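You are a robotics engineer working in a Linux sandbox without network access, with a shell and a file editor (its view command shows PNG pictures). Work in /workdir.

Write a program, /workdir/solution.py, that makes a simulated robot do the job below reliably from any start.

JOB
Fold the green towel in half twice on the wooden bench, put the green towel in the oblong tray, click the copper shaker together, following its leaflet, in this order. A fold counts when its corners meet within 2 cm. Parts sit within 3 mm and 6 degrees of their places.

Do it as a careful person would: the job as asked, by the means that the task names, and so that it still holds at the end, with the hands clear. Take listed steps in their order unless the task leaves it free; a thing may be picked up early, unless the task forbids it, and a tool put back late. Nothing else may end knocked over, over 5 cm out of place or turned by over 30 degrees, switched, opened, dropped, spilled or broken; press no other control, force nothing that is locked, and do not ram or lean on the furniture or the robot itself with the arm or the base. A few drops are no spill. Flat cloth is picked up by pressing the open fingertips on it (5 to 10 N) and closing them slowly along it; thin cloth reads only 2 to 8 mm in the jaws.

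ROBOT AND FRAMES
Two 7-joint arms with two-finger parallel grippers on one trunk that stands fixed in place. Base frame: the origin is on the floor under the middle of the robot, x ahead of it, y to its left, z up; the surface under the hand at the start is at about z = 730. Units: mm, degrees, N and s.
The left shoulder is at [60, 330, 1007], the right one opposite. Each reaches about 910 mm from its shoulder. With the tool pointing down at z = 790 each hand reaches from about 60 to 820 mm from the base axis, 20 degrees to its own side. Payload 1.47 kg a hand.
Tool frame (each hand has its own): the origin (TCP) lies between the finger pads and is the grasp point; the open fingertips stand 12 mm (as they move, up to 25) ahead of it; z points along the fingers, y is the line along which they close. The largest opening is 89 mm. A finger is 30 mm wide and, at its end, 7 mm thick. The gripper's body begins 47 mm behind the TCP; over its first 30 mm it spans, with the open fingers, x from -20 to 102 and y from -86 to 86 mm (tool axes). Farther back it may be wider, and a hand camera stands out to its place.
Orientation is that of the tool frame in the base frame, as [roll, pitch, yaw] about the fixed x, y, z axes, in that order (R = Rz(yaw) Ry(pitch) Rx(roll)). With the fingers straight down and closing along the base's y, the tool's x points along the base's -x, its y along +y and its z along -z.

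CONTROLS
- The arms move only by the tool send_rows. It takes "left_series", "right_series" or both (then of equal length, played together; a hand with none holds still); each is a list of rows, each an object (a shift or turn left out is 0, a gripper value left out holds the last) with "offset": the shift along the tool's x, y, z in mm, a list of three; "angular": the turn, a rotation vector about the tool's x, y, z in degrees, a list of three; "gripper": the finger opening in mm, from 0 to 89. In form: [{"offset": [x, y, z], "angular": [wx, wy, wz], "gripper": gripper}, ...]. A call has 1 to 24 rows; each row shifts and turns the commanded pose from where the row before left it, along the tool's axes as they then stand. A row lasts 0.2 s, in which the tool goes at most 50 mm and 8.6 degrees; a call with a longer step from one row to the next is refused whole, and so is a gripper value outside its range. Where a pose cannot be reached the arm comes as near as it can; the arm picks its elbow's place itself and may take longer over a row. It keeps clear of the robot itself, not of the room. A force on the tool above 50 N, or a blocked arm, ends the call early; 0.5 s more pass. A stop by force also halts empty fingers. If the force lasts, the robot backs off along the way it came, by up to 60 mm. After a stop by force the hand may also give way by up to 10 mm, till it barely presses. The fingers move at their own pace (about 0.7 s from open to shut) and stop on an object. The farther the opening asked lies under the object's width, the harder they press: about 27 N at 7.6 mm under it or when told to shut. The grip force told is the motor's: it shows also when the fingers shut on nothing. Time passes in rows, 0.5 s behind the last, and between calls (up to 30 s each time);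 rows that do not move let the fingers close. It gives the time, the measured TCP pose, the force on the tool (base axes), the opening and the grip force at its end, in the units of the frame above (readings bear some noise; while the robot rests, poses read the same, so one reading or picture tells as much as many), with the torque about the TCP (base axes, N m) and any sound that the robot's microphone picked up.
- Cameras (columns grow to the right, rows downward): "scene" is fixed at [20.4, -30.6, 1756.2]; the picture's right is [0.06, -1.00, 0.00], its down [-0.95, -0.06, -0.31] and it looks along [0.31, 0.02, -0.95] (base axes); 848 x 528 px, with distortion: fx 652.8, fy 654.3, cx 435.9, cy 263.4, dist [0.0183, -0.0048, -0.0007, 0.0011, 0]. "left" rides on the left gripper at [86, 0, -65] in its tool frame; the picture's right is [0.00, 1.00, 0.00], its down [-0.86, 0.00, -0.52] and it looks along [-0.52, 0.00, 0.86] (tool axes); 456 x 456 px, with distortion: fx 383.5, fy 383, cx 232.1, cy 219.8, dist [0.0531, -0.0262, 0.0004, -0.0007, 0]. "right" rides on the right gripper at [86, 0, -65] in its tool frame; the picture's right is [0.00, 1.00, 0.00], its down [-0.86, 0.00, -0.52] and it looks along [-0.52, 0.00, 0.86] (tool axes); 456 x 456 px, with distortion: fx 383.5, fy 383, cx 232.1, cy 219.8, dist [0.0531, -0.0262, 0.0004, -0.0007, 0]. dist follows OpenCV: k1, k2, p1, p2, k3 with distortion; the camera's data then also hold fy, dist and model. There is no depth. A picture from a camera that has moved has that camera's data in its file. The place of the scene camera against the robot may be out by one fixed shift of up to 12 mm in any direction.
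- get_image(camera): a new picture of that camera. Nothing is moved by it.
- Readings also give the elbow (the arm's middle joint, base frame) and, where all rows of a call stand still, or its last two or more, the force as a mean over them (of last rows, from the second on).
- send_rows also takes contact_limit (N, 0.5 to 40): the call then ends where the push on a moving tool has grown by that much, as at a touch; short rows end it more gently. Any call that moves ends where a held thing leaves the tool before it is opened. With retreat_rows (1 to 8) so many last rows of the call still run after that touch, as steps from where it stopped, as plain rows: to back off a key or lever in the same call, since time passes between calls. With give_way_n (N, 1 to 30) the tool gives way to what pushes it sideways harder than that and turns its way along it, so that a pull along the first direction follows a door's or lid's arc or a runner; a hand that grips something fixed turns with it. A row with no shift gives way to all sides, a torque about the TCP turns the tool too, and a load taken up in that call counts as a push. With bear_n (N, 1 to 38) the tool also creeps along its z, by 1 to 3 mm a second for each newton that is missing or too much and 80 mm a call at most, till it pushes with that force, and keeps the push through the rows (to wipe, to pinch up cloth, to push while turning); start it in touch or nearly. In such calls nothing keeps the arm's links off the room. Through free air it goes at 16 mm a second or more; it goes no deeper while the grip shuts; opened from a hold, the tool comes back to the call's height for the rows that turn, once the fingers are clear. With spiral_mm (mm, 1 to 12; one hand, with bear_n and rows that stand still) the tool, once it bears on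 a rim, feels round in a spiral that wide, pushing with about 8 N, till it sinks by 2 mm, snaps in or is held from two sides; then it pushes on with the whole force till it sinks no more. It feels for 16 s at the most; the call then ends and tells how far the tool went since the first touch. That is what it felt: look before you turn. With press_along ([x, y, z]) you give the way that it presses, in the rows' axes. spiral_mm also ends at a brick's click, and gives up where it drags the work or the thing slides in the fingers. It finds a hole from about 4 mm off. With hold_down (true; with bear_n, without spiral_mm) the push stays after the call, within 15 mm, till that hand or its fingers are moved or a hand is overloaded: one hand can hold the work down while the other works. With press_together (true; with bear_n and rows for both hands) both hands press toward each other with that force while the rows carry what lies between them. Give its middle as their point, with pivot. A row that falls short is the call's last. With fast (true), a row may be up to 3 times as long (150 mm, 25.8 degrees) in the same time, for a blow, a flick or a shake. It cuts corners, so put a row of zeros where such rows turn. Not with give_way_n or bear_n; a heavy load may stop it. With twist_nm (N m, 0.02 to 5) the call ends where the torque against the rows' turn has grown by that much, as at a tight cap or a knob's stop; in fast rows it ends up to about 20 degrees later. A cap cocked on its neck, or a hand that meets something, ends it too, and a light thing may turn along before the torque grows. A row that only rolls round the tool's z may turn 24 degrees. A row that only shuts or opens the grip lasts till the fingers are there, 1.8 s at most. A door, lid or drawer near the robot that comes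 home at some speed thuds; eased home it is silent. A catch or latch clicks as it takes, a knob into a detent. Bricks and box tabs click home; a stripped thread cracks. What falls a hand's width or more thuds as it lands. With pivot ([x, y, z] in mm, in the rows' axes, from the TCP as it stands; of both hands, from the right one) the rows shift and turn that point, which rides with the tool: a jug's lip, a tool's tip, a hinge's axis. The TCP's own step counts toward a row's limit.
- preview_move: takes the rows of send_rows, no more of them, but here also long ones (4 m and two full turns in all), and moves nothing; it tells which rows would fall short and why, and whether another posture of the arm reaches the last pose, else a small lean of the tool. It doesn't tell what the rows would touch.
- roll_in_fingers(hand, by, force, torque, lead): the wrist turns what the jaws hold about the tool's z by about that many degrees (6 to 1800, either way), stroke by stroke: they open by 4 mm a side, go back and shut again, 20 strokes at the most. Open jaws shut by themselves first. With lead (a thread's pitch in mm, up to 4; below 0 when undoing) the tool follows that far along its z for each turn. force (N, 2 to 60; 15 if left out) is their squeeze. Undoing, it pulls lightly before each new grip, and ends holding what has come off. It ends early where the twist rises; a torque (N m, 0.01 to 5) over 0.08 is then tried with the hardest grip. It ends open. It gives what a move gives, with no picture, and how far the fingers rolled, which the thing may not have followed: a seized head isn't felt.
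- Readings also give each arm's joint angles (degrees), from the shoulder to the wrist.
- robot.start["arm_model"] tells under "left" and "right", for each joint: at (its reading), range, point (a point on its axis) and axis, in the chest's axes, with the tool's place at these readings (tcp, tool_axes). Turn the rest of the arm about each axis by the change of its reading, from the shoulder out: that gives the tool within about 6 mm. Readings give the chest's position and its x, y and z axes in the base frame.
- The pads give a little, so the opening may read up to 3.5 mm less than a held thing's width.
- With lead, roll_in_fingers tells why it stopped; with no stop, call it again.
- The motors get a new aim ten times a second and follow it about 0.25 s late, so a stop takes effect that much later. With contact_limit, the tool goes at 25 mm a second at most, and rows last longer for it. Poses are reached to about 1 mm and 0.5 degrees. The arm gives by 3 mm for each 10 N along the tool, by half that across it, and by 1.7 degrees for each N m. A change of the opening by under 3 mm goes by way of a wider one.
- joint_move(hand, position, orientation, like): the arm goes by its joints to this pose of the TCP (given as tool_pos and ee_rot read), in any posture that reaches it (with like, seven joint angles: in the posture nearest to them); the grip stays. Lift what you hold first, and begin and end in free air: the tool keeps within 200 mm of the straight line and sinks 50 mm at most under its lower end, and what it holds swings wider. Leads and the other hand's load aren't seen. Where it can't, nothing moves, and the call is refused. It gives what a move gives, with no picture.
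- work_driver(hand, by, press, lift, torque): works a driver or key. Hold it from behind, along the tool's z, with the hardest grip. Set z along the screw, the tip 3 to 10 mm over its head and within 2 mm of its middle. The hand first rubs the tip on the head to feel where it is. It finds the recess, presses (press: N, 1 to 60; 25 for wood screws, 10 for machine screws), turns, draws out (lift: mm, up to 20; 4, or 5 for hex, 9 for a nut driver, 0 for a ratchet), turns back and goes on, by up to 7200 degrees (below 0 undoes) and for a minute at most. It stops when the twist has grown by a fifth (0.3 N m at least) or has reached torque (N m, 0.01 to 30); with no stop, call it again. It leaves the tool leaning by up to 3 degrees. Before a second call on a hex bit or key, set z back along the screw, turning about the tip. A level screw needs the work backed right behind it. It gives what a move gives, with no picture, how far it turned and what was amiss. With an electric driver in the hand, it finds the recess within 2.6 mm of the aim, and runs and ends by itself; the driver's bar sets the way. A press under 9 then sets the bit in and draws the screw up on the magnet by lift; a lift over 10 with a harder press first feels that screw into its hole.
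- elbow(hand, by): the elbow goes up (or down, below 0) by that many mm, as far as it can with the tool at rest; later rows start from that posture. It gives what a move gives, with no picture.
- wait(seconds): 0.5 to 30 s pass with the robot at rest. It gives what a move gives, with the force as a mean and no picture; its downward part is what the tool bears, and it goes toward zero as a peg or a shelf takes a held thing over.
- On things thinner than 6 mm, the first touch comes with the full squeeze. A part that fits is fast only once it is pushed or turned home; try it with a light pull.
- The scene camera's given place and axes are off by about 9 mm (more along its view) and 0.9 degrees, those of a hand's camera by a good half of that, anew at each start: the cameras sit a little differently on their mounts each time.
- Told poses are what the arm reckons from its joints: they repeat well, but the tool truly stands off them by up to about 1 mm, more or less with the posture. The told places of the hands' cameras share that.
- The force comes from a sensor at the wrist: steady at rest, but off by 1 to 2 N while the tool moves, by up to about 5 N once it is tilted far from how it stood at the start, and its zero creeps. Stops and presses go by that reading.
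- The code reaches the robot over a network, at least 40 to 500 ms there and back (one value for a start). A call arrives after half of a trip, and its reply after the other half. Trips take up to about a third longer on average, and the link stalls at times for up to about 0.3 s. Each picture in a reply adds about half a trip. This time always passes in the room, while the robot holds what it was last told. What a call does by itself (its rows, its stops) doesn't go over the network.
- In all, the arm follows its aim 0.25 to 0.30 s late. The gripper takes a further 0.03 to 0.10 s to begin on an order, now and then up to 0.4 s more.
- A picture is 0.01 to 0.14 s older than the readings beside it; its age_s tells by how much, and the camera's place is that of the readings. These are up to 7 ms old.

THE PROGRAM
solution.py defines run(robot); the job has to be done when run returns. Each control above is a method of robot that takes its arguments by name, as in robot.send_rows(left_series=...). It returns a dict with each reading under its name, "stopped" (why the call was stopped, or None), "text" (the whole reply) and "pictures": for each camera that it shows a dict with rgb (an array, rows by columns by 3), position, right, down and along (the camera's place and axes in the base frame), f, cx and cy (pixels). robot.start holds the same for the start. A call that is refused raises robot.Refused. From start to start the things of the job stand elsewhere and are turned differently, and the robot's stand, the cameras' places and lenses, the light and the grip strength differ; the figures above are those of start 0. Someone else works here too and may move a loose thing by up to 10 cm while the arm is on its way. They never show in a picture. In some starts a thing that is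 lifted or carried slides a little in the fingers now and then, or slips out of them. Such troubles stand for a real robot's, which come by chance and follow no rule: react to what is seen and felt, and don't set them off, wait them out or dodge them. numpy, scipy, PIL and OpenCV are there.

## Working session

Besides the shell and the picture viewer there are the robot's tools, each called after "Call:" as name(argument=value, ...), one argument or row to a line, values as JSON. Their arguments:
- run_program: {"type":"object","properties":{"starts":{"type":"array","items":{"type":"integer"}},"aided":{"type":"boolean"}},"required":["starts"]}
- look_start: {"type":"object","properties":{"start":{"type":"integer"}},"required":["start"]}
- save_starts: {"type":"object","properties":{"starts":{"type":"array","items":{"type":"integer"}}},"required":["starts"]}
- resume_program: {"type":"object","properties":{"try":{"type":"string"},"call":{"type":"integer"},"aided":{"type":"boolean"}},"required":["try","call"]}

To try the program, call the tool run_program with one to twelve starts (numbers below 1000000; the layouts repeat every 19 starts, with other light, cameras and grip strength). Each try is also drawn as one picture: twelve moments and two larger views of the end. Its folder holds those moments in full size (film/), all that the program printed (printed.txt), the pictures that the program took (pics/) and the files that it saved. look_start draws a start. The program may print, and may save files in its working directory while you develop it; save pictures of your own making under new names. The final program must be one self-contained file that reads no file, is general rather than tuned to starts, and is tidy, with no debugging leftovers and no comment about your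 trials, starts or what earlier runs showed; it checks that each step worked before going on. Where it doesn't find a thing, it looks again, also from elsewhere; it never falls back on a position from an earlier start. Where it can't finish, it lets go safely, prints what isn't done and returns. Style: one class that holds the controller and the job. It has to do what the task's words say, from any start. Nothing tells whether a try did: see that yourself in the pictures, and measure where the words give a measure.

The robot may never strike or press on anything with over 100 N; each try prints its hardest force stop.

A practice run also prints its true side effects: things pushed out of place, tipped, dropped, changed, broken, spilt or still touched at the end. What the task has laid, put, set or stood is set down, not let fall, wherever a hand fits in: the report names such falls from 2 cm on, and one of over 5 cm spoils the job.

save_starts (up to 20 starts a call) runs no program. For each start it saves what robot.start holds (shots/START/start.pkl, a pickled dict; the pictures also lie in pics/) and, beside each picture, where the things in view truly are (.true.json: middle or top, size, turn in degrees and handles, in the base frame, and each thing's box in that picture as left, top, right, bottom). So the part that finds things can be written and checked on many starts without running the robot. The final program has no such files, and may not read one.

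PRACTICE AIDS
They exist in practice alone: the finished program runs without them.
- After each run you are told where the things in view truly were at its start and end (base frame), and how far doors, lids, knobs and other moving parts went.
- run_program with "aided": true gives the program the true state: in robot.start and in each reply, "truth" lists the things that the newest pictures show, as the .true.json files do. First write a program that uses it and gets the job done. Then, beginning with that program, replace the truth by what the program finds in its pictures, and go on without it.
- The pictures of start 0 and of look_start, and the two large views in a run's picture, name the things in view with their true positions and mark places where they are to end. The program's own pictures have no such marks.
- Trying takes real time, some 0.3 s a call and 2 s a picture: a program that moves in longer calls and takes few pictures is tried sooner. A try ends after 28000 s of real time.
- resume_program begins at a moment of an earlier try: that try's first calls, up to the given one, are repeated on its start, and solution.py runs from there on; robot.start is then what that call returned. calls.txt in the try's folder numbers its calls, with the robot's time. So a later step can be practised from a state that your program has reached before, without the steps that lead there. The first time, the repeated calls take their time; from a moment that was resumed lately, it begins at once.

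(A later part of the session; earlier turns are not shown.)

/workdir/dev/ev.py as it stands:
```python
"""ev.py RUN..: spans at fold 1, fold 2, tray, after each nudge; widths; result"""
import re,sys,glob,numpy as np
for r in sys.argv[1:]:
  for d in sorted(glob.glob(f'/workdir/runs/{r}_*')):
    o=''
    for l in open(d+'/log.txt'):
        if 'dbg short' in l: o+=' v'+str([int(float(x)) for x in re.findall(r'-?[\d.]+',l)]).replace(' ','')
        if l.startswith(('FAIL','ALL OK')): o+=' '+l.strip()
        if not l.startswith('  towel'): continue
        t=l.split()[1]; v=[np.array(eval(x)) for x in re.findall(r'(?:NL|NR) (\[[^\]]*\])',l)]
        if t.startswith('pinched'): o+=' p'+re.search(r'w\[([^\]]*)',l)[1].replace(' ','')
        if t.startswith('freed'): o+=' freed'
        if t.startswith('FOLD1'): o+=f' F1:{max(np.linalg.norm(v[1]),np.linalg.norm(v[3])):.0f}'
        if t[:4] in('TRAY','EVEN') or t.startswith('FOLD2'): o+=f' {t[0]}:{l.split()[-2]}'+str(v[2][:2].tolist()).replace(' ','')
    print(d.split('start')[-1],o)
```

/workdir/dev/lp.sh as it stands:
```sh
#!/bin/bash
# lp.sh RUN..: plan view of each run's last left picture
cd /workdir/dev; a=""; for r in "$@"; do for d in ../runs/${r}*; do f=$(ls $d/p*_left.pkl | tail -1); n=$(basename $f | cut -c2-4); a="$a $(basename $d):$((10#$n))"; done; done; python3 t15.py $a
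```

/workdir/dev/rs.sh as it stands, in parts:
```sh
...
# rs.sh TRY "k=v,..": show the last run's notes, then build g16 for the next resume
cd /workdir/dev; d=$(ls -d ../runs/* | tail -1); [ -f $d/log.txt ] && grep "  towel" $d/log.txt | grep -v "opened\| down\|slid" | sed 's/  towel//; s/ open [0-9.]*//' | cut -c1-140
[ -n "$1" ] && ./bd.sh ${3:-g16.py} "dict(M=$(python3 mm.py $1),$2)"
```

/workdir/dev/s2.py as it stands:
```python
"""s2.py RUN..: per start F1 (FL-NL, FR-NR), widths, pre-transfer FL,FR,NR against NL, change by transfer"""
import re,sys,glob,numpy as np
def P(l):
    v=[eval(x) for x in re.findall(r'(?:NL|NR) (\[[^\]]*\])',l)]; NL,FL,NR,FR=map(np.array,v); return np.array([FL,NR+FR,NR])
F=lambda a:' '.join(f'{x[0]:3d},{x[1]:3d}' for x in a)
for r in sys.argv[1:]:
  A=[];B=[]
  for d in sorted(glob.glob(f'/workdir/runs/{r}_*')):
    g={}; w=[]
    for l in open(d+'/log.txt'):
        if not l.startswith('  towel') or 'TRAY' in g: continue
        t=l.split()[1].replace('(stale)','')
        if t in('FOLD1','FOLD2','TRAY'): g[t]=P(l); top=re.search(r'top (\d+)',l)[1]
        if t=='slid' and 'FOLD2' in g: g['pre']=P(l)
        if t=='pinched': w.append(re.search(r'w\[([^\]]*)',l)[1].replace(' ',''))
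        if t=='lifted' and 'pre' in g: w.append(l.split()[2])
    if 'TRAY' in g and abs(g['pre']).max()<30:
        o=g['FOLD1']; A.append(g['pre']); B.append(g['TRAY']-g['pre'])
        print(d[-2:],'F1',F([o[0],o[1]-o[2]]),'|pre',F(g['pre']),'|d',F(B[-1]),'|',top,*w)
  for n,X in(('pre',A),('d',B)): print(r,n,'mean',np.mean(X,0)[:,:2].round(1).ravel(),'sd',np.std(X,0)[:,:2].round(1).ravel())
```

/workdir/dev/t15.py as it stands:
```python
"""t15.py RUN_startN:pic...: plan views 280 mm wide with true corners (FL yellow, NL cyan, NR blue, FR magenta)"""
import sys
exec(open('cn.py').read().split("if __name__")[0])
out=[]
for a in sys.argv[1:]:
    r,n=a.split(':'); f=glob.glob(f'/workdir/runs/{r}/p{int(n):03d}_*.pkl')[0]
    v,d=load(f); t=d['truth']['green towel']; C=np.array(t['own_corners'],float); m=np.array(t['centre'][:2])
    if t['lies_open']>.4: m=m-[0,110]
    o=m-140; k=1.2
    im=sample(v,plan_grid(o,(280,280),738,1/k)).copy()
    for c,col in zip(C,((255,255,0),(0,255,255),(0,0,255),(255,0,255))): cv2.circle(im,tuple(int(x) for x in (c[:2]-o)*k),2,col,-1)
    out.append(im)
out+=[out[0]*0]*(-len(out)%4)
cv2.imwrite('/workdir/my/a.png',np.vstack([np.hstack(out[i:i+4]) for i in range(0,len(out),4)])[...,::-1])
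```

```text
truly, at the start (base frame, mm): green towel middle [421.0, 38.0, 731.0], its own corners [[579.0, 252.0, 731.0], [279.0, 256.0, 731.0], [270.0, -167.0, 731.0], [569.0, -170.0, 732.0]], 100% lying open; wooden bench top [499.0, -251.0, 730.0], turned 90.0 degrees; tray top [390.0, 373.0, 734.0], turned -92.0 degrees; shaker boot middle [387.0, -353.0, 739.0], turned 180.0 degrees; shaker tin middle [287.0, -370.0, 774.0], turned 55.0 degrees; strainer middle [227.0, -257.0, 737.0], turned 58.0 degrees; shaker dome middle [480.0, -324.0, 751.0], turned -130.0 degrees; shaker cap middle [328.0, -254.0, 739.0], turned 73.0 degrees; blue box inner wall middle [378.0, -451.0, 731.0], turned to 0.0 degrees (shut 90.0, open 0.0); blue box wall top middle [378.0, -478.0, 731.0], turned to -0.0 degrees (shut 90.0, open 0.0); blue box front wall middle [378.0, -505.0, 731.0], turned to -0.0 degrees (shut 90.0, open 0.0); blue box left front ear middle [494.0, -504.0, 731.0], turned to -0.0 degrees (shut 90.0, open 0.0); brandy middle [562.0, -430.0, 739.0], turned -90.0 degrees; blue box middle [378.0, -616.0, 731.0], turned -180.0 degrees; curacao middle [562.0, -535.0, 739.0], turned -90.0 degrees; blue box left side middle [494.0, -616.0, 731.0], turned to 0.0 degrees (shut 90.0, open 0.0)
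truly, at the end (base frame, mm): green towel middle [416.0, 373.0, 747.0], its own corners [[388.0, 209.0, 753.0], [402.0, 211.0, 748.0], [426.0, 388.0, 744.0], [393.0, 325.0, 740.0]], 27% lying open; wooden bench top [499.0, -251.0, 730.0], turned 90.0 degrees; tray top [439.0, 366.0, 734.0], turned -67.0 degrees; shaker boot middle [387.0, -353.0, 739.0], turned 180.0 degrees; shaker tin middle [287.0, -370.0, 774.0], turned 55.0 degrees; strainer middle [227.0, -257.0, 737.0], turned 58.0 degrees; shaker dome middle [480.0, -324.0, 751.0], turned -130.0 degrees; shaker cap middle [328.0, -254.0, 739.0], turned 73.0 degrees; ring handle middle [355.0, 580.0, 760.0], turned 90.0 degrees; blue box right front ear middle [263.0, -504.0, 731.0], turned to -0.0 degrees (shut 90.0, open 0.0); blue box wall top middle [378.0, -478.0, 731.0], turned to -0.0 degrees (shut 90.0, open 0.0); blue box inner wall middle [378.0, -451.0, 731.0], turned to 0.0 degrees (shut 90.0, open 0.0); blue box front wall middle [378.0, -505.0, 731.0], turned to -0.0 degrees (shut 90.0, open 0.0); green shot cup middle [440.0, 580.0, 758.0], turned 90.0 degrees; blue box right side middle [263.0, -616.0, 731.0], turned to 0.0 degrees (shut 90.0, open 0.0); blue box middle [378.0, -616.0, 731.0], turned -180.0 degrees
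truly, parts that move: blue box inner wall turns from 90 (shut) to 0 (open) degrees: 0 at the start, 0 to 0 on the way, 0 at the end; blue box wall top turns from 90 (shut) to 0 (open) degrees: -0 at the start, -0 to -0 on the way, -0 at the end; blue box front wall turns from 90 (shut) to 0 (open) degrees: -0 at the start, -0 to -0 on the way, -0 at the end; blue box left front ear turns from 90 (shut) to 0 (open) degrees: -0 at the start, -0 to -0 on the way, -0 at the end; blue box left side turns from 90 (shut) to 0 (open) degrees: 0 at the start, 0 to 0 on the way, 0 at the end; blue box right front ear turns from 90 (shut) to 0 (open) degrees: -0 at the start, -0 to -0 on the way, -0 at the end; blue box right side turns from 90 (shut) to 0 (open) degrees: 0 at the start, 0 to 0 on the way, 0 at the end

start 26: the program ran to its end; ended at 228 s after 112 calls; force stops 0; side effects: none; picture: runs/087_start26/film.png
truly, at the start (base frame, mm): green towel middle [520.0, 128.0, 731.0], its own corners [[692.0, 332.0, 731.0], [393.0, 355.0, 731.0], [356.0, -66.0, 731.0], [654.0, -89.0, 732.0]], 100% lying open; wooden bench top [599.0, -151.0, 730.0], turned 90.0 degrees; tray top [474.0, 460.0, 734.0], turned -91.0 degrees; shaker boot middle [495.0, -143.0, 739.0], turned -98.0 degrees; shaker tin middle [571.0, -295.0, 774.0], turned -179.0 degrees; strainer middle [394.0, -156.0, 737.0], turned -144.0 degrees; shaker dome middle [632.0, -202.0, 751.0], turned 68.0 degrees; shaker cap middle [486.0, -279.0, 739.0], turned -117.0 degrees; blue box inner wall middle [478.0, -351.0, 731.0], turned to 0.0 degrees (shut 90.0, open 0.0); blue box wall top middle [478.0, -378.0, 731.0], turned to -0.0 degrees (shut 90.0, open 0.0); blue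 box right front ear middle [363.0, -404.0, 731.0], turned to -0.0 degrees (shut 90.0, open 0.0); blue box front wall middle [478.0, -405.0, 731.0], turned to -0.0 degrees (shut 90.0, open 0.0); brandy middle [662.0, -329.0, 739.0], turned -90.0 degrees; blue box left front ear middle [594.0, -404.0, 731.0], turned to -0.0 degrees (shut 90.0, open 0.0); blue box right side middle [363.0, -516.0, 731.0], turned to 0.0 degrees (shut 90.0, open 0.0); blue box middle [478.0, -516.0, 731.0], turned -180.0 degrees
truly, at the end (base frame, mm): green towel middle [475.0, 467.0, 745.0], its own corners [[392.0, 392.0, 736.0], [389.0, 395.0, 735.0], [401.0, 383.0, 743.0], [385.0, 397.0, 740.0]], 22% lying open; wooden bench top [599.0, -151.0, 730.0], turned 90.0 degrees; tray top [474.0, 460.0, 734.0], turned -91.0 degrees; shaker boot middle [495.0, -143.0, 739.0], turned -98.0 degrees; shaker tin middle [571.0, -295.0, 774.0], turned -179.0 degrees; strainer middle [394.0, -156.0, 737.0], turned -144.0 degrees; shaker dome middle [632.0, -202.0, 751.0], turned 68.0 degrees; shaker cap middle [486.0, -279.0, 739.0], turned -117.0 degrees; blue box right side middle [363.0, -516.0, 731.0], turned to 0.0 degrees (shut 90.0, open 0.0); blue box right front ear middle [363.0, -404.0, 731.0], turned to -0.0 degrees (shut 90.0, open 0.0); blue box right back ear middle [363.0, -626.0, 731.0], turned to 0.0 degrees (shut 90.0, open 0.0); oblong tray middle [474.0, 460.0, 740.0], turned -91.0 degrees; blue box middle [478.0, -516.0, 731.0], turned -180.0 degrees; blue box front wall middle [478.0, -405.0, 731.0], turned to -0.0 degrees (shut 90.0, open 0.0); blue box wall top middle [478.0, -378.0, 731.0], turned to -0.0 degrees (shut 90.0, open 0.0); blue box inner wall middle [478.0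, -351.0, 731.0], turned to 0.0 degrees (shut 90.0, open 0.0)
truly, parts that move: blue box inner wall turns from 90 (shut) to 0 (open) degrees: 0 at the start, 0 to 0 on the way, 0 at the end; blue box wall top turns from 90 (shut) to 0 (open) degrees: -0 at the start, -0 to -0 on the way, -0 at the end; blue box right front ear turns from 90 (shut) to 0 (open) degrees: -0 at the start, -0 to -0 on the way, -0 at the end; blue box front wall turns from 90 (shut) to 0 (open) degrees: -0 at the start, -0 to -0 on the way, -0 at the end; blue box left front ear turns from 90 (shut) to 0 (open) degrees: -0 at the start, -0 to -0 on the way, -0 at the end; blue box right side turns from 90 (shut) to 0 (open) degrees: 0 at the start, 0 to 0 on the way, 0 at the end; blue box right back ear turns from 90 (shut) to 0 (open) degrees: 0 at the start, 0 to 0 on the way, 0 at the end; blue box back wall turns from 90 (shut) to 0 (open) degrees: -0 at the start, -0 to -0 on the way, -0 at the end

start 30: the program ran to its end; ended at 213 s after 99 calls; force stops 0; side effects: none; picture: runs/087_start30/film.png
truly, at the start (base frame, mm): green towel middle [455.0, 79.0, 731.0], its own corners [[613.0, 294.0, 731.0], [312.0, 297.0, 731.0], [304.0, -126.0, 731.0], [604.0, -129.0, 732.0]], 100% lying open; wooden bench top [549.0, -201.0, 730.0], turned 90.0 degrees; tray top [468.0, 415.0, 734.0], turned -89.0 degrees; shaker boot middle [399.0, -235.0, 739.0], turned 20.0 degrees; shaker tin middle [576.0, -190.0, 774.0], turned -179.0 degrees; strainer middle [301.0, -185.0, 737.0], turned -153.0 degrees; shaker dome middle [519.0, -306.0, 751.0], turned 52.0 degrees; shaker cap middle [339.0, -308.0, 739.0], turned 168.0 degrees; blue box inner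 wall middle [428.0, -401.0, 731.0], turned to 0.0 degrees (shut 90.0, open 0.0); blue box wall top middle [428.0, -428.0, 731.0], turned to -0.0 degrees (shut 90.0, open 0.0); blue box front wall middle [428.0, -455.0, 731.0], turned to -0.0 degrees (shut 90.0, open 0.0); brandy middle [612.0, -380.0, 739.0], turned -90.0 degrees; blue box left front ear middle [544.0, -454.0, 731.0], turned to -0.0 degrees (shut 90.0, open 0.0); curacao middle [612.0, -485.0, 739.0], turned -90.0 degrees; oblong tray middle [468.0, 415.0, 740.0], turned -89.0 degrees; blue box middle [428.0, -566.0, 731.0], turned -180.0 degrees
truly, at the end (base frame, mm): green towel middle [471.0, 425.0, 743.0], its own corners [[384.0, 349.0, 736.0], [388.0, 347.0, 735.0], [387.0, 348.0, 742.0], [376.0, 347.0, 738.0]], 23% lying open; wooden bench top [549.0, -201.0, 730.0], turned 90.0 degrees; tray top [468.0, 420.0, 734.0], turned -90.0 degrees; shaker boot middle [399.0, -235.0, 739.0], turned 20.0 degrees; shaker tin middle [576.0, -190.0, 774.0], turned -179.0 degrees; strainer middle [301.0, -185.0, 737.0], turned -153.0 degrees; shaker dome middle [519.0, -306.0, 751.0], turned 52.0 degrees; shaker cap middle [339.0, -308.0, 739.0], turned 168.0 degrees; blue box right front ear middle [313.0, -454.0, 731.0], turned to -0.0 degrees (shut 90.0, open 0.0); blue box right side middle [313.0, -566.0, 731.0], turned to 0.0 degrees (shut 90.0, open 0.0); blue box front wall middle [428.0, -455.0, 731.0], turned to -0.0 degrees (shut 90.0, open 0.0); blue box wall top middle [428.0, -428.0, 731.0], turned to -0.0 degrees (shut 90.0, open 0.0); blue box inner wall middle [428.0, -401.0, 731.0], turned to 0.0 degrees (shut 90.0, open 0.0); ring handle middle [405.0, 630.0, 760.0], turned 90.0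 degrees; blue box middle [428.0, -566.0, 731.0], turned -180.0 degrees; oblong tray middle [468.0, 420.0, 740.0], turned -90.0 degrees
truly, parts that move: blue box inner wall turns from 90 (shut) to 0 (open) degrees: 0 at the start, 0 to 0 on the way, 0 at the end; blue box wall top turns from 90 (shut) to 0 (open) degrees: -0 at the start, -0 to -0 on the way, -0 at the end; blue box front wall turns from 90 (shut) to 0 (open) degrees: -0 at the start, -0 to -0 on the way, -0 at the end; blue box left front ear turns from 90 (shut) to 0 (open) degrees: -0 at the start, -0 to -0 on the way, -0 at the end; blue box left side turns from 90 (shut) to 0 (open) degrees: 0 at the start, 0 to 0 on the way, 0 at the end; blue box right side turns from 90 (shut) to 0 (open) degrees: 0 at the start, 0 to 0 on the way, 0 at the end; blue box right back ear turns from 90 (shut) to 0 (open) degrees: 0 at the start, 0 to 0 on the way, 0 at the end; blue box back wall turns from 90 (shut) to 0 (open) degrees: -0 at the start, -0 to -0 on the way, -0 at the end

start 34: the program ran to its end; ended at 220 s after 113 calls; force stops 0; side effects: none; picture: runs/087_start34/film.png
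truly, at the start (base frame, mm): green towel middle [585.0, 38.0, 731.0], its own corners [[743.0, 253.0, 731.0], [443.0, 256.0, 731.0], [434.0, -167.0, 731.0], [734.0, -170.0, 732.0]], 100% lying open; wooden bench top [649.0, -251.0, 730.0], turned 90.0 degrees; shaker boot middle [668.0, -314.0, 739.0], turned 39.0 degrees; shaker tin middle [548.0, -342.0, 774.0], turned -168.0 degrees; strainer middle [408.0, -224.0, 737.0], turned 83.0 degrees; shaker dome middle [670.0, -219.0, 751.0], turned 97.0 degrees; shaker cap middle [475.0, -356.0, 739.0], turned -156.0 degrees; blue box inner wall middle [528.0, -451.0, 731.0], turned to 0.0 degrees (shut 90.0, open 0.0); blue box right front ear middle [413.0, -504.0, 731.0], turned to -0.0 degrees (shut 90.0, open 0.0); blue box wall top middle [528.0, -478.0, 731.0], turned to -0.0 degrees (shut 90.0, open 0.0); oblong tray middle [575.0, 367.0, 740.0], turned -90.0 degrees; blue box front wall middle [528.0, -505.0, 731.0], turned to -0.0 degrees (shut 90.0, open 0.0)
truly, at the end (base frame, mm): green towel middle [575.0, 378.0, 744.0], its own corners [[488.0, 304.0, 737.0], [485.0, 303.0, 735.0], [494.0, 309.0, 745.0], [479.0, 306.0, 740.0]], 22% lying open; wooden bench top [649.0, -251.0, 730.0], turned 90.0 degrees; tray top [575.0, 368.0, 734.0], turned -90.0 degrees; shaker boot middle [668.0, -314.0, 739.0], turned 39.0 degrees; shaker tin middle [548.0, -342.0, 774.0], turned -168.0 degrees; strainer middle [408.0, -224.0, 737.0], turned 83.0 degrees; shaker dome middle [670.0, -219.0, 751.0], turned 97.0 degrees; shaker cap middle [475.0, -356.0, 739.0], turned -156.0 degrees; blue box right front ear middle [413.0, -504.0, 731.0], turned to -0.0 degrees (shut 90.0, open 0.0); blue box right side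 middle [413.0, -616.0, 731.0], turned to 0.0 degrees (shut 90.0, open 0.0); ring handle middle [505.0, 580.0, 760.0], turned 90.0 degrees; blue box wall top middle [528.0, -478.0, 731.0], turned to -0.0 degrees (shut 90.0, open 0.0); blue box inner wall middle [528.0, -451.0, 731.0], turned to 0.0 degrees (shut 90.0, open 0.0); blue box front wall middle [528.0, -505.0, 731.0], turned to -0.0 degrees (shut 90.0, open 0.0); blue box middle [528.0, -616.0, 731.0], turned -180.0 degrees; cover ring middle [505.0, 655.0, 736.0], turned 90.0 degrees
truly, parts that move: blue box inner wall turns from 90 (shut) to 0 (open) degrees: 0 at the start, 0 to 0 on the way, 0 at the end; blue box right front ear turns from 90 (shut) to 0 (open) degrees: -0 at the start, -0 to -0 on the way, -0 at the end; blue box wall top turns from 90 (shut) to 0 (open) degrees: -0 at the start, -0 to -0 on the way, -0 at the end; blue box front wall turns from 90 (shut) to 0 (open) degrees: -0 at the start, -0 to -0 on the way, -0 at the end; blue box right side turns from 90 (shut) to 0 (open) degrees: 0 at the start, 0 to 0 on the way, 0 at the end; blue box right back ear turns from 90 (shut) to 0 (open) degrees: 0 at the start, 0 to 0 on the way, 0 at the end; blue box left front ear turns from 90 (shut) to 0 (open) degrees: -0 at the start, -0 to -0 on the way, -0 at the end

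start 35: the program ran to its end; ended at 288 s after 131 calls; force stops 0; side effects: none; picture: runs/087_start35/film.png
truly, at the start (base frame, mm): green towel middle [505.0, 129.0, 731.0], its own corners [[663.0, 344.0, 731.0], [362.0, 347.0, 731.0], [354.0, -76.0, 731.0], [654.0, -79.0, 732.0]], 100% lying open; wooden bench top [599.0, -151.0, 730.0], turned 90.0 degrees; tray top [550.0, 450.0, 734.0], turned -90.0 degrees; shaker boot middle [472.0, -175.0, 739.0], turned 39.0 degrees; shaker tin middle [456.0, -278.0, 774.0], turned 164.0 degrees; strainer middle [360.0, -131.0, 737.0], turned -27.0 degrees; shaker dome middle [626.0, -163.0, 751.0], turned 150.0 degrees; shaker cap middle [634.0, -247.0, 739.0], turned -128.0 degrees; brandy middle [662.0, -330.0, 739.0], turned -90.0 degrees; blue box left front ear middle [594.0, -404.0, 731.0], turned to -0.0 degrees (shut 90.0, open 0.0); blue box inner wall middle [478.0, -351.0, 731.0], turned to 0.0 degrees (shut 90.0, open 0.0); blue box wall top middle [478.0, -378.0, 731.0], turned to -0.0 degrees (shut 90.0, open 0.0); curacao middle [662.0, -435.0, 739.0], turned -90.0 degrees; blue box front wall middle [478.0, -406.0, 731.0], turned to -0.0 degrees (shut 90.0, open 0.0); blue box left side middle [594.0, -516.0, 731.0], turned to 0.0 degrees (shut 90.0, open 0.0); blue box middle [478.0, -516.0, 731.0], turned 180.0 degrees
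truly, at the end (base frame, mm): green towel middle [558.0, 451.0, 743.0], its own corners [[468.0, 384.0, 737.0], [474.0, 384.0, 735.0], [460.0, 388.0, 741.0], [453.0, 383.0, 737.0]], 23% lying open; wooden bench top [599.0, -151.0, 730.0], turned 90.0 degrees; tray top [552.0, 457.0, 734.0], turned -92.0 degrees; shaker boot middle [472.0, -175.0, 739.0], turned 39.0 degrees; shaker tin middle [456.0, -278.0, 774.0], turned 164.0 degrees; strainer middle [360.0, -131.0, 737.0], turned -27.0 degrees; shaker dome middle [626.0, -163.0, 751.0], turned 150.0 degrees; shaker cap middle [634.0, -247.0, 739.0], turned -128.0 degrees; blue box right side middle [362.0, -516.0, 731.0], turned to 0.0 degrees (shut 90.0, open 0.0); blue box right front ear middle [362.0, -404.0, 731.0], turned to -0.0 degrees (shut 90.0, open 0.0); blue box right back ear middle [363.0, -627.0, 731.0], turned to 0.0 degrees (shut 90.0, open 0.0); blue box middle [478.0, -516.0, 731.0], turned 180.0 degrees; blue box front wall middle [478.0, -406.0, 731.0], turned to -0.0 degrees (shut 90.0, open 0.0); blue box wall top middle [478.0, -378.0, 731.0], turned to -0.0 degrees (shut 90.0, open 0.0); blue box inner wall middle [478.0, -351.0, 731.0], turned to 0.0 degrees (shut 90.0, open 0.0); blue box back wall middle [478.0, -627.0, 731.0], turned to -0.0 degrees (shut 90.0, open 0.0)
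truly, parts that move: blue box left front ear turns from 90 (shut) to 0 (open) degrees: -0 at the start, -0 to -0 on the way, -0 at the end; blue box inner wall turns from 90 (shut) to 0 (open) degrees: 0 at the start, 0 to 0 on the way, 0 at the end; blue box wall top turns from 90 (shut) to 0 (open) degrees: -0 at the start, -0 to -0 on the way, -0 at the end; blue box front wall turns from 90 (shut) to 0 (open) degrees: -0 at the start, -0 to -0 on the way, -0 at the end; blue box left side turns from 90 (shut) to 0 (open) degrees: 0 at the start, 0 to 0 on the way, 0 at the end; blue box right side turns from 90 (shut) to 0 (open) degrees: 0 at the start, 0 to 0 on the way, 0 at the end; blue box right front ear turns from 90 (shut) to 0 (open) degrees: -0 at the start, -0 to -0 on the way, -0 at the end; blue box right back ear turns from 90 (shut) to 0 (open) degrees: 0 at the start, 0 to 0 on the way, 0 at the end

start 37: the program ran to its end; ended at 265 s after 117 calls; force stops 0; side effects: none; picture: runs/087_start37/film.png
truly, at the start (base frame, mm): green towel middle [543.0, 72.0, 731.0], its own corners [[708.0, 281.0, 731.0], [409.0, 295.0, 731.0], [385.0, -127.0, 731.0], [684.0, -141.0, 732.0]], 100% lying open; wooden bench top [649.0, -201.0, 730.0], turned 90.0 degrees; shaker boot middle [648.0, -273.0, 739.0], turned 91.0 degrees; shaker tin middle [570.0, -189.0, 774.0], turned 19.0 degrees; strainer middle [557.0, -331.0, 737.0], turned 17.0 degrees; shaker dome middle [436.0, -205.0, 751.0], turned 147.0 degrees; shaker cap middle [453.0, -335.0, 739.0], turned -124.0 degrees; blue box inner wall middle [528.0, -401.0, 731.0], turned to 0.0 degrees (shut 90.0, open 0.0); blue box right front ear middle [413.0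, -454.0, 731.0], turned to -0.0 degrees (shut 90.0, open 0.0); blue box wall top middle [528.0, -428.0, 731.0], turned to -0.0 degrees (shut 90.0, open 0.0); blue box front wall middle [528.0, -455.0, 731.0], turned to -0.0 degrees (shut 90.0, open 0.0); blue box right side middle [413.0, -566.0, 731.0], turned to 0.0 degrees (shut 90.0, open 0.0); blue box left front ear middle [644.0, -454.0, 731.0], turned to -0.0 degrees (shut 90.0, open 0.0); oblong tray middle [513.0, 420.0, 740.0], turned -86.0 degrees; blue box middle [528.0, -566.0, 731.0], turned -180.0 degrees; brandy middle [712.0, -379.0, 739.0], turned -90.0 degrees
truly, at the end (base frame, mm): green towel middle [511.0, 418.0, 744.0], its own corners [[431.0, 347.0, 737.0], [417.0, 340.0, 735.0], [435.0, 347.0, 746.0], [419.0, 349.0, 739.0]], 24% lying open; wooden bench top [649.0, -201.0, 730.0], turned 90.0 degrees; tray top [513.0, 420.0, 734.0], turned -86.0 degrees; shaker boot middle [648.0, -273.0, 739.0], turned 91.0 degrees; shaker tin middle [570.0, -189.0, 774.0], turned 19.0 degrees; strainer middle [557.0, -331.0, 737.0], turned 17.0 degrees; shaker dome middle [436.0, -205.0, 751.0], turned 147.0 degrees; shaker cap middle [453.0, -335.0, 739.0], turned -124.0 degrees; blue box right front ear middle [413.0, -454.0, 731.0], turned to -0.0 degrees (shut 90.0, open 0.0); blue box right side middle [413.0, -566.0, 731.0], turned to 0.0 degrees (shut 90.0, open 0.0); oblong tray middle [513.0, 420.0, 740.0], turned -86.0 degrees; blue box front wall middle [528.0, -455.0, 731.0], turned to -0.0 degrees (shut 90.0, open 0.0); blue box wall top middle [528.0, -428.0, 731.0], turned to -0.0 degrees (shut 90.0, open 0.0); ring handle middle [505.0, 630.0, 760.0], turned 90.0 degrees; blue box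 right back ear middle [413.0, -676.0, 731.0], turned to 0.0 degrees (shut 90.0, open 0.0); blue box inner wall middle [528.0, -401.0, 731.0], turned to 0.0 degrees (shut 90.0, open 0.0)
truly, parts that move: blue box inner wall turns from 90 (shut) to 0 (open) degrees: 0 at the start, 0 to 0 on the way, 0 at the end; blue box right front ear turns from 90 (shut) to 0 (open) degrees: -0 at the start, -0 to -0 on the way, -0 at the end; blue box wall top turns from 90 (shut) to 0 (open) degrees: -0 at the start, -0 to -0 on the way, -0 at the end; blue box front wall turns from 90 (shut) to 0 (open) degrees: -0 at the start, -0 to -0 on the way, -0 at the end; blue box right side turns from 90 (shut) to 0 (open) degrees: 0 at the start, 0 to 0 on the way, 0 at the end; blue box left front ear turns from 90 (shut) to 0 (open) degrees: -0 at the start, -0 to -0 on the way, -0 at the end; blue box back wall turns from 90 (shut) to 0 (open) degrees: -0 at the start, -0 to -0 on the way, -0 at the end; blue box right back ear turns from 90 (shut) to 0 (open) degrees: 0 at the start, 0 to 0 on the way, 0 at the end
```

```bash
cd /workdir/dev; python3 ev.py 087; python3 s2.py 087; for k in 25 37; do echo == $k; grep "  towel\|dbg sides\|dbg insi\|!!" ../runs/087_start$k/log.txt | sed -n '/FOLD1/,$p' | grep -v "opened\| down\|bears\|pushes" | sed 's/  towel//; s/ open [0-9.]*//' | cut -c1-140 | head -14; done; ./lp.sh 087
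```

```text
19  p4.1,2.7 F1:10 p9.7 p7.6 F:14[-11,-5] p6.8 T:14[2,-3] v[-15,-4] ALL OK
20  p3.2,3.6 F1:8 p4.8 F:9[-1,2] p8.0 T:9[-1,4] v[-5,-13] ALL OK
21  p2.9,2.9 F1:11 p6.8 F:11[2,5] p7.5 T:14[-9,1] v[-6,-6] ALL OK
22  p4.5,3.5 F1:10 p6.4 F:13[-9,2] p11.2 T:13[3,-3] v[-14,-4] ALL OK
23  p3.5,2.9 F1:13 p8.4 F:14[3,7] p8.8 T:17[-10,4] v[-7,-8] ALL OK
24  p2.8,4.4 F1:11 p6.4 F:13[-10,-4] p8.8 T:11[0,1] v[-11,-5] ALL OK
25  p2.9,2.9 F1:17 p7.6 F:20[4,4] p11.2 T:82[27,71] p11.2 T:152[63,135] p8.6 T:174[71,153] p11.9 T:183[24,177] FAIL the towel does not lie inside the tray
26  p2.7,2.7 F1:12 p3.6 F:18[-11,-9] p10.0 T:21[12,-12] v[-7,-10] ALL OK
30  p3.0,3.0 F1:9 p5.9 F:13[-7,2] p7.0 T:12[-1,1] v[-11,-6] ALL OK
34  p2.8,2.8 F1:13 p3.6 F:15[-9,-6] p8.7 T:16[9,6] v[-13,-10] ALL OK
35  p3.9,3.9 F1:17 p10.9 p5.9 F:19[3,9] p11.3 T:24[-17,16] v[-5,-21] E:21[-14,4] v[-8,-7] ALL OK
37  p2.8,2.8 F1:11 p3.1 p3.6 F:15[-10,-4] p12.3 T:22[18,7] v[-15,-10] ALL OK
19 F1  -9,  1  -4,  6 |pre  -2, -9  -9,-12   4,-12 |d  -2,  9  -2,  9  -2,  9 | 773 4.1,2.7 9.7 7.6 6.8 w6.5
20 F1  -7, -1   1,  4 |pre   1, -7  -6, -3  -1, -1 |d  -3,  4  -2,  1   0,  5 | 769 3.2,3.6 4.8 8.0 w6.8
21 F1  -6,  1  -5,  8 |pre  -1, -5 -10, -2  -5,  2 |d  -5,  1  -3, -2  -4, -1 | 769 2.9,2.9 6.8 7.5 w7.3
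22 F1  -8, -1   0,  4 |pre   1, -8 -10, -8  -2, -9 |d  -1,  4   1,  2   5,  6 | 775 4.5,3.5 6.4 11.2 w10.9
23 F1  -6,  1  -7,  9 |pre  -1, -6 -12, -1  -7,  4 |d  -4,  5  -4,  3  -3,  0 | 772 3.5,2.9 8.4 8.8 w5.3
24 F1  -9, -3   4,  2 |pre   3, -9  -5, -7   3,-10 |d  -6, 11  -5,  9  -3, 11 | 782 2.8,4.4 6.4 8.8 w4.4
25 F1 -13,  2 -12,  8 |pre  -2,-13 -11, -6  -4,  3 |d  -4, 10  28, 58  31, 68 | 776 2.9,2.9 7.6 11.2 w10.8
26 F1  -9, -7   8,  0 |pre   8, -9  -2, -1  10,-11 |d  -5,  6  -2,  3   2, -1 | 779 2.7,2.7 3.6 10.0 w5.3
30 F1  -7,  1  -2,  5 |pre  -1, -8 -11, -8  -2, -8 |d  -3, 10  -1,  8   1,  9 | 777 3.0,3.0 5.9 7.0 w7.0
34 F1 -10, -6   4,  2 |pre   5,-11  -6, -6   6, -9 |d  -2, 12   0,  9   3, 15 | 778 2.8,2.8 3.6 8.7 w8.7
35 F1  -4,  4  -9, 12 |pre  -4, -5 -19, -3  -9,  3 |d  -2,  5  -1,  3  -8, 13 | 771 3.9,3.9 10.9 5.9 11.3 w5.5
37 F1  -9, -3   1,  3 |pre   3, -8  -9, -7   5, -9 |d  11, 15  11, 16  13, 16 | 781 2.8,2.8 3.1 3.6 12.3 w10.4
087 pre mean [ 0.8 -8.2 -9.2 -5.3 -0.2 -4.8] sd [3.3 2.2 4.1 3.2 5.5 6.1]
087 d mean [-2.2  7.7  1.7  9.9  2.9 12.5] sd [ 4.2  3.9  8.8 15.2  9.9 17.7]
== 25
 FOLD1 NL [253, 254, 731] FL-NL [-13, 2, 7] NR-NL [-19, -419, 0] FR-NR [-12, 8, 9] top 747 span 421 421
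   dbg sides [298.04 299.08 416.17] [146.58 150.92 416.64]
 pinched w[7.6] NL [252, 251, 731] FL-NL [-13, 2, 7] NR-NL [0, -404, 8] FR-NR [-12, 8, 24] top 763 span 406 406
 lifted NL [252, 251, 731] FL-NL [-13, 2, 7] NR-NL [11, -330, 62] FR-NR [-20, 6, 25] top 823 span 337 333
 FOLD2 NL [257, 253, 731] FL-NL [-13, 2, 0] NR-NL [4, 4, 11] FR-NR [-10, 7, -10] top 750 span 20 17
   dbg sides [146.58 150.92 208.32] [148.12 153.03 211.77]
 slid ((59.0, -70.0)) NL [275, 24, 731] FL-NL [-2, -13, 0] NR-NL [-4, 3, 11] FR-NR [-7, -9, -10] top 752 span 20 16
 pinched w[11.2] NL [278, 15, 731] FL-NL [-2, -13, 1] NR-NL [-1, 2, 15] FR-NR [-8, -7, -13] top 771 span 21 15
 lifted w10.8 NL [274, 24, 731] FL-NL [-3, -13, 1] NR-NL [-3, 10, 6] FR-NR [-7, -10, -3] top 812 span 24 23
 TRAY NL [280, 246, 731] FL-NL [-6, -3, 5] NR-NL [27, 71, 16] FR-NR [-10, -19, 4] top 776 span 82 81
   dbg inside 44.3 [207.63 165.98 204.19]
 pinched w[11.2] NL [282, 245, 731] FL-NL [-6, -3, 5] NR-NL [27, 66, 16] FR-NR [-8, -17, 4] top 788 span 77 76
 lifted w4.7 NL [283, 243, 731] FL-NL [-6, -1, 2] NR-NL [56, 65, 12] FR-NR [-7, -17, 5] top 824 span 91 91
 TRAY NL [286, 243, 731] FL-NL [-8, 1, 2] NR-NL [63, 135, 6] FR-NR [-13, -43, 1] top 814 span 152 152
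== 37
 FOLD1 NL [399, 292, 731] FL-NL [-9, -3, 5] NR-NL [-21, -420, 0] FR-NR [1, 3, 6] top 746 span 421 421
   dbg sides [298.33 300.28 419.69] [145.12 145.   414.17]
 pinched w[3.1] NL [398, 288, 731] FL-NL [-8, -3, 5] NR-NL [-4, -417, 8] FR-NR [9, 6, 13] top 752 span 417 417
 lifted NL [398, 289, 731] FL-NL [-8, -3, 5] NR-NL [-17, -413, 0] FR-NR [23, 82, 91] top 822 span 413 413
 pinched w[3.6] NL [398, 289, 731] FL-NL [-8, -3, 5] NR-NL [1, -413, 0] FR-NR [12, 8, 29] top 761 span 413 413
 lifted NL [398, 289, 731] FL-NL [-8, -3, 5] NR-NL [15, -354, 45] FR-NR [-6, 27, 55] top 831 span 357 354
    !! stopped in row 2 (left hand): the held thing left the tool; the commanded pose is now the measured one
    !! stopped in row 2 (left hand): the held thing left the tool; the commanded pose is now the measured one
 FOLD2 NL [403, 289, 731] FL-NL [-9, -3, 1] NR-NL [-10, -4, 9] FR-NR [3, 13, -6] top 752 span 15 13
   dbg sides [145.12 145.   207.09] [138.01 152.   214.6 ]
 slid ((63.0, -60.0)) NL [435, 63, 731] FL-NL [3, -8, 1] NR-NL [5, -9, 9] FR-NR [-14, 2, -6] top 753 span 15 14
 pinched w[12.3] NL [438, 59, 731] FL-NL [3, -9, 1] NR-NL [5, -12, 9] FR-NR [-14, 4, -7] top 774 span 16 15
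 lifted w10.4 NL [436, 70, 731] FL-NL [3, -7, 1] NR-NL [5, -11, 7] FR-NR [-13, 4, -7] top 812 span 15 14
 TRAY NL [417, 340, 735] FL-NL [14, 7, 2] NR-NL [18, 7, 11] FR-NR [-16, 2, -7] top 781 span 22 19
```

View /workdir/my/a.png

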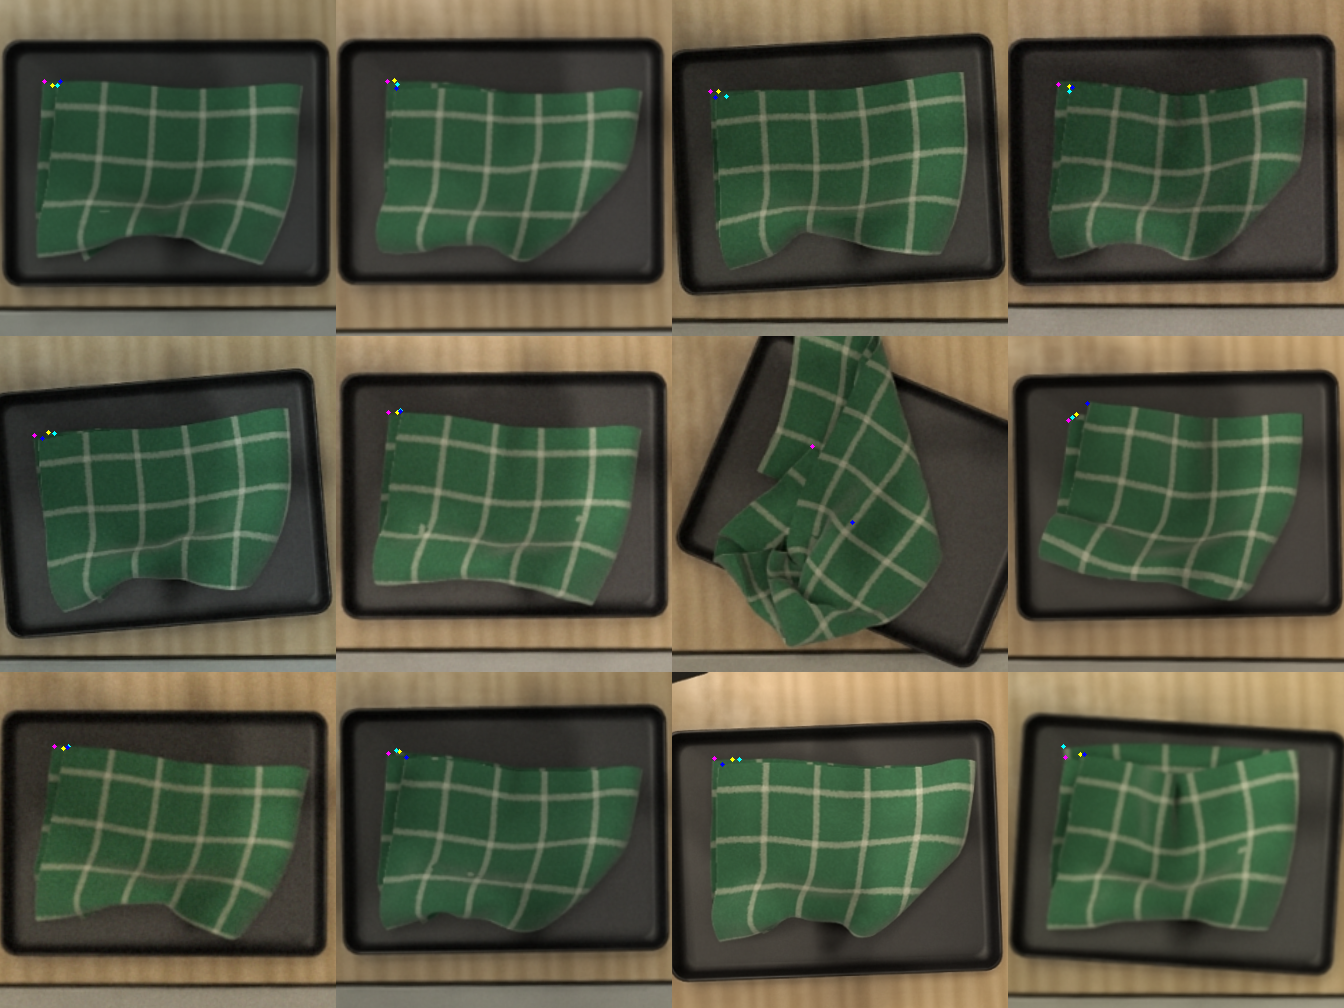

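```bash
cd /workdir/dev; sed -n '/dbg slack/,/FOLD1/p' ../runs/087_start25/log.txt | sed 's/ J\[[^]]*\]//g; s/ M\[[^]]*\]//g' | cut -c1-230; grep -n "def see_towel" -A42 b_vision.py; grep -n "def corner" -A22 b_vision.py
```

```text
   dbg slack -1.97
   dbg slack -1.97
#37 [first_fold<do] joint_move t=85.5 r [466.1, -111.8, 980.3] [88, 0, 0] F[-0.4, -0.1, -0.3] w88.9 g0.1
#38 [first_fold<do] joint_move t=87.5 l [475.6, 195.7, 979.7] [-92, 0, 0] F[-0.1, 0.1, 0.2] w69.8 g0.2
#39 [touch<pinch]  t=90.2 l [531.1, 194.3, 762.8] [-92, 0, 0] F[0.0, -0.2, 0.1] w43.9 g0.0 | r [518.7, -112.2, 761.7] [88, 0, 0] F[-0.3, -0.3, -0.4] w43.6 g0.0
#40 [touch<pinch] B t=92.8 l [531.3, 194.3, 755.0] [-92, 0, 0] F[-0.6, 0.2, 7.2] w44.3 g1.4 | r [519.9, -111.2, 755.4] [88, 0, 0] F[-0.7, -1.2, 6.6] w44.3 g1.3
#41 [pinch<first_fold] B t=96.1 l [511.6, 194.7, 756.2] [-91, 0, -1] F[1.7, 0.8, 7.9] w2.9 g10.0 | r [499.5, -109.9, 756.7] [89, 0, 0] F[1.4, -0.6, 6.9] w2.9 g6.2
  towel pinched w[2.9, 2.9] NL [250, 257, 731] FL-NL [289, -19, 3] NR-NL [-8, -423, 0] FR-NR [281, 17, 5] top 745 open 0.95 span 501 501
#42 [peel<first_fold]  t=100.2 l [282.0, 200.6, 801.2] [-91, 0, 1] F[0.3, -0.6, 0.0] w2.9 g9.6 | r [283.9, -107.3, 801.4] [89, 0, 0] F[-0.3, 0.4, 0.3] w2.9 g7.2
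  towel over NL [245, 257, 731] FL-NL [59, -6, 48] NR-NL [-8, -423, 0] FR-NR [68, 17, 52] top 790 open 0.5 span 425 423
#43 PIC p014_left sight_corner<first_fold
#44 PIC p015_right sight_corner<first_fold
#45 [lay<first_fold]  t=103.4 l [272.7, 202.0, 763.0] [-91, 0, 0] F[0.1, -1.9, 0.5] w2.9 g10.5 | r [278.9, -107.9, 762.2] [89, 0, 0] F[0.0, 1.8, 0.5] w2.9 g7.2
  towel down NL [249, 252, 731] FL-NL [40, 2, 2] NR-NL [-17, -416, 0] FR-NR [45, 4, 13] top 753 open 0.49 span 422 422
#46 [lay<first_fold]  t=106.2 l [249.5, 202.5, 821.9] [-91, 0, 0] F[0.3, 0.1, -0.2] w43.9 g0.1 | r [256.2, -108.2, 822.7] [88, 0, 0] F[-0.4, -0.1, -0.3] w43.9 g0.0
  towel opened NL [251, 253, 731] FL-NL [-11, 1, 13] NR-NL [-19, -417, 0] FR-NR [-11, 9, 11] top 748 open 0.5 span 418 418
#47 [touch<spread]  t=108.3 l [325.2, 214.4, 762.7] [-92, 0, 3] F[0.3, 0.1, 0.3] w3.6 g0.1 | r [320.5, -125.4, 762.7] [89, 0, 3] F[-0.2, -0.4, -0.1] w4.3 g0.1
#48 [touch<spread] B t=111.0 l [325.9, 214.0, 757.5] [-92, 0, 3] F[-0.2, 1.3, 5.9] w3.6 g0.1 | r [320.5, -125.1, 757.2] [89, 0, 3] F[-0.6, -1.3, 5.5] w4.0 g0.1
#49 [spread<first_fold] B t=115.3 l [288.3, 214.7, 750.0] [-91, 0, 3] F[1.2, 0.3, 4.4] w80.3 g1.9 | r [282.9, -124.4, 749.5] [88, 0, 2] F[0.7, -0.9, 4.7] w80.6 g1.7
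#50 [rise<spread]  t=116.7 l [287.1, 215.8, 807.6] [-92, 0, 3] F[0.3, 0.1, 0.0] w79.6 g0.1 | r [281.9, -124.8, 807.8] [88, 0, 3] F[0.2, -0.1, 0.1] w79.9 g0.1
  towel FOLD1 NL [253, 254, 731] FL-NL [-13, 2, 7] NR-NL [-19, -419, 0] FR-NR [-12, 8, 9] top 747 open 0.51 span 421 421
154:def see_towel(view, middle, z=CLOTH_Z, span=640, scale=1.0):
155-    """The towel's outline and axes around `middle`, or None. `sides`: the lengths of the left, right and near side."""
156-    origin = np.asarray(middle[:2], float) - span / 2
157-    mask = towel_mask(sample(view, plan_grid(origin, (span, span), z, scale)), scale)
158-    if mask.mean() < 1 / 150:
159-        return None
160-    outline = cv2.findContours(mask, cv2.RETR_EXTERNAL, cv2.CHAIN_APPROX_NONE)[0][0][:, 0] * scale + origin
161-    centre, _, turn = cv2.minAreaRect(outline.astype(np.float32))
162-    towel = SimpleNamespace(
163-        view=view, outline=outline, middle=np.array(centre), ahead=direction(wrap(turn, 90)),
164-        whole=bool(in_view(view, project(view, at_height(outline, z))).all()))
165-    towel.left = across(towel.ahead)
166-    towel.left = unit(sum(side * corner(towel, end, side) for end in (1, -1) for side in (1, -1)))
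167-    towel.ahead = -across(towel.left)
168-    towel.sides = np.array([distance(corner(towel, 1, side), corner(towel, -1, side)) for side in (1, -1)]
169-                           + [distance(corner(towel, -1, 1), corner(towel, -1, -1))])
170-    return towel
171-
172-
173-def corner(towel, end, side):
174-    """The far (end 1) or near (-1), left (side 1) or right (-1) corner of the outline."""
175-    return towel.outline[np.argmax(towel.outline @ (end * towel.ahead + side * towel.left))]
176-
177-
178-def edge_point(towel, point, outward):
179-    """`point` moved along `outward` onto the towel's edge, as wide as a finger sees it."""
180-    along, aside = (towel.outline - point) @ outward, (towel.outline - point) @ across(outward)
181-    lanes = [along[np.abs(aside - lane) < 1.5] for lane in range(-15, 16, 3)]
182-    reaches = [lane.max() for lane in lanes if len(lane)]
183-    return point + outward * np.percentile(reaches or [0.0], 75)
184-
173:def corner(towel, end, side):
174-    """The far (end 1) or near (-1), left (side 1) or right (-1) corner of the outline."""
175-    return towel.outline[np.argmax(towel.outline @ (end * towel.ahead + side * towel.left))]
176-
177-
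178-def edge_point(towel, point, outward):
179-    """`point` moved along `outward` onto the towel's edge, as wide as a finger sees it."""
180-    along, aside = (towel.outline - point) @ outward, (towel.outline - point) @ across(outward)
181-    lanes = [along[np.abs(aside - lane) < 1.5] for lane in range(-15, 16, 3)]
182-    reaches = [lane.max() for lane in lanes if len(lane)]
183-    return point + outward * np.percentile(reaches or [0.0], 75)
184-
```

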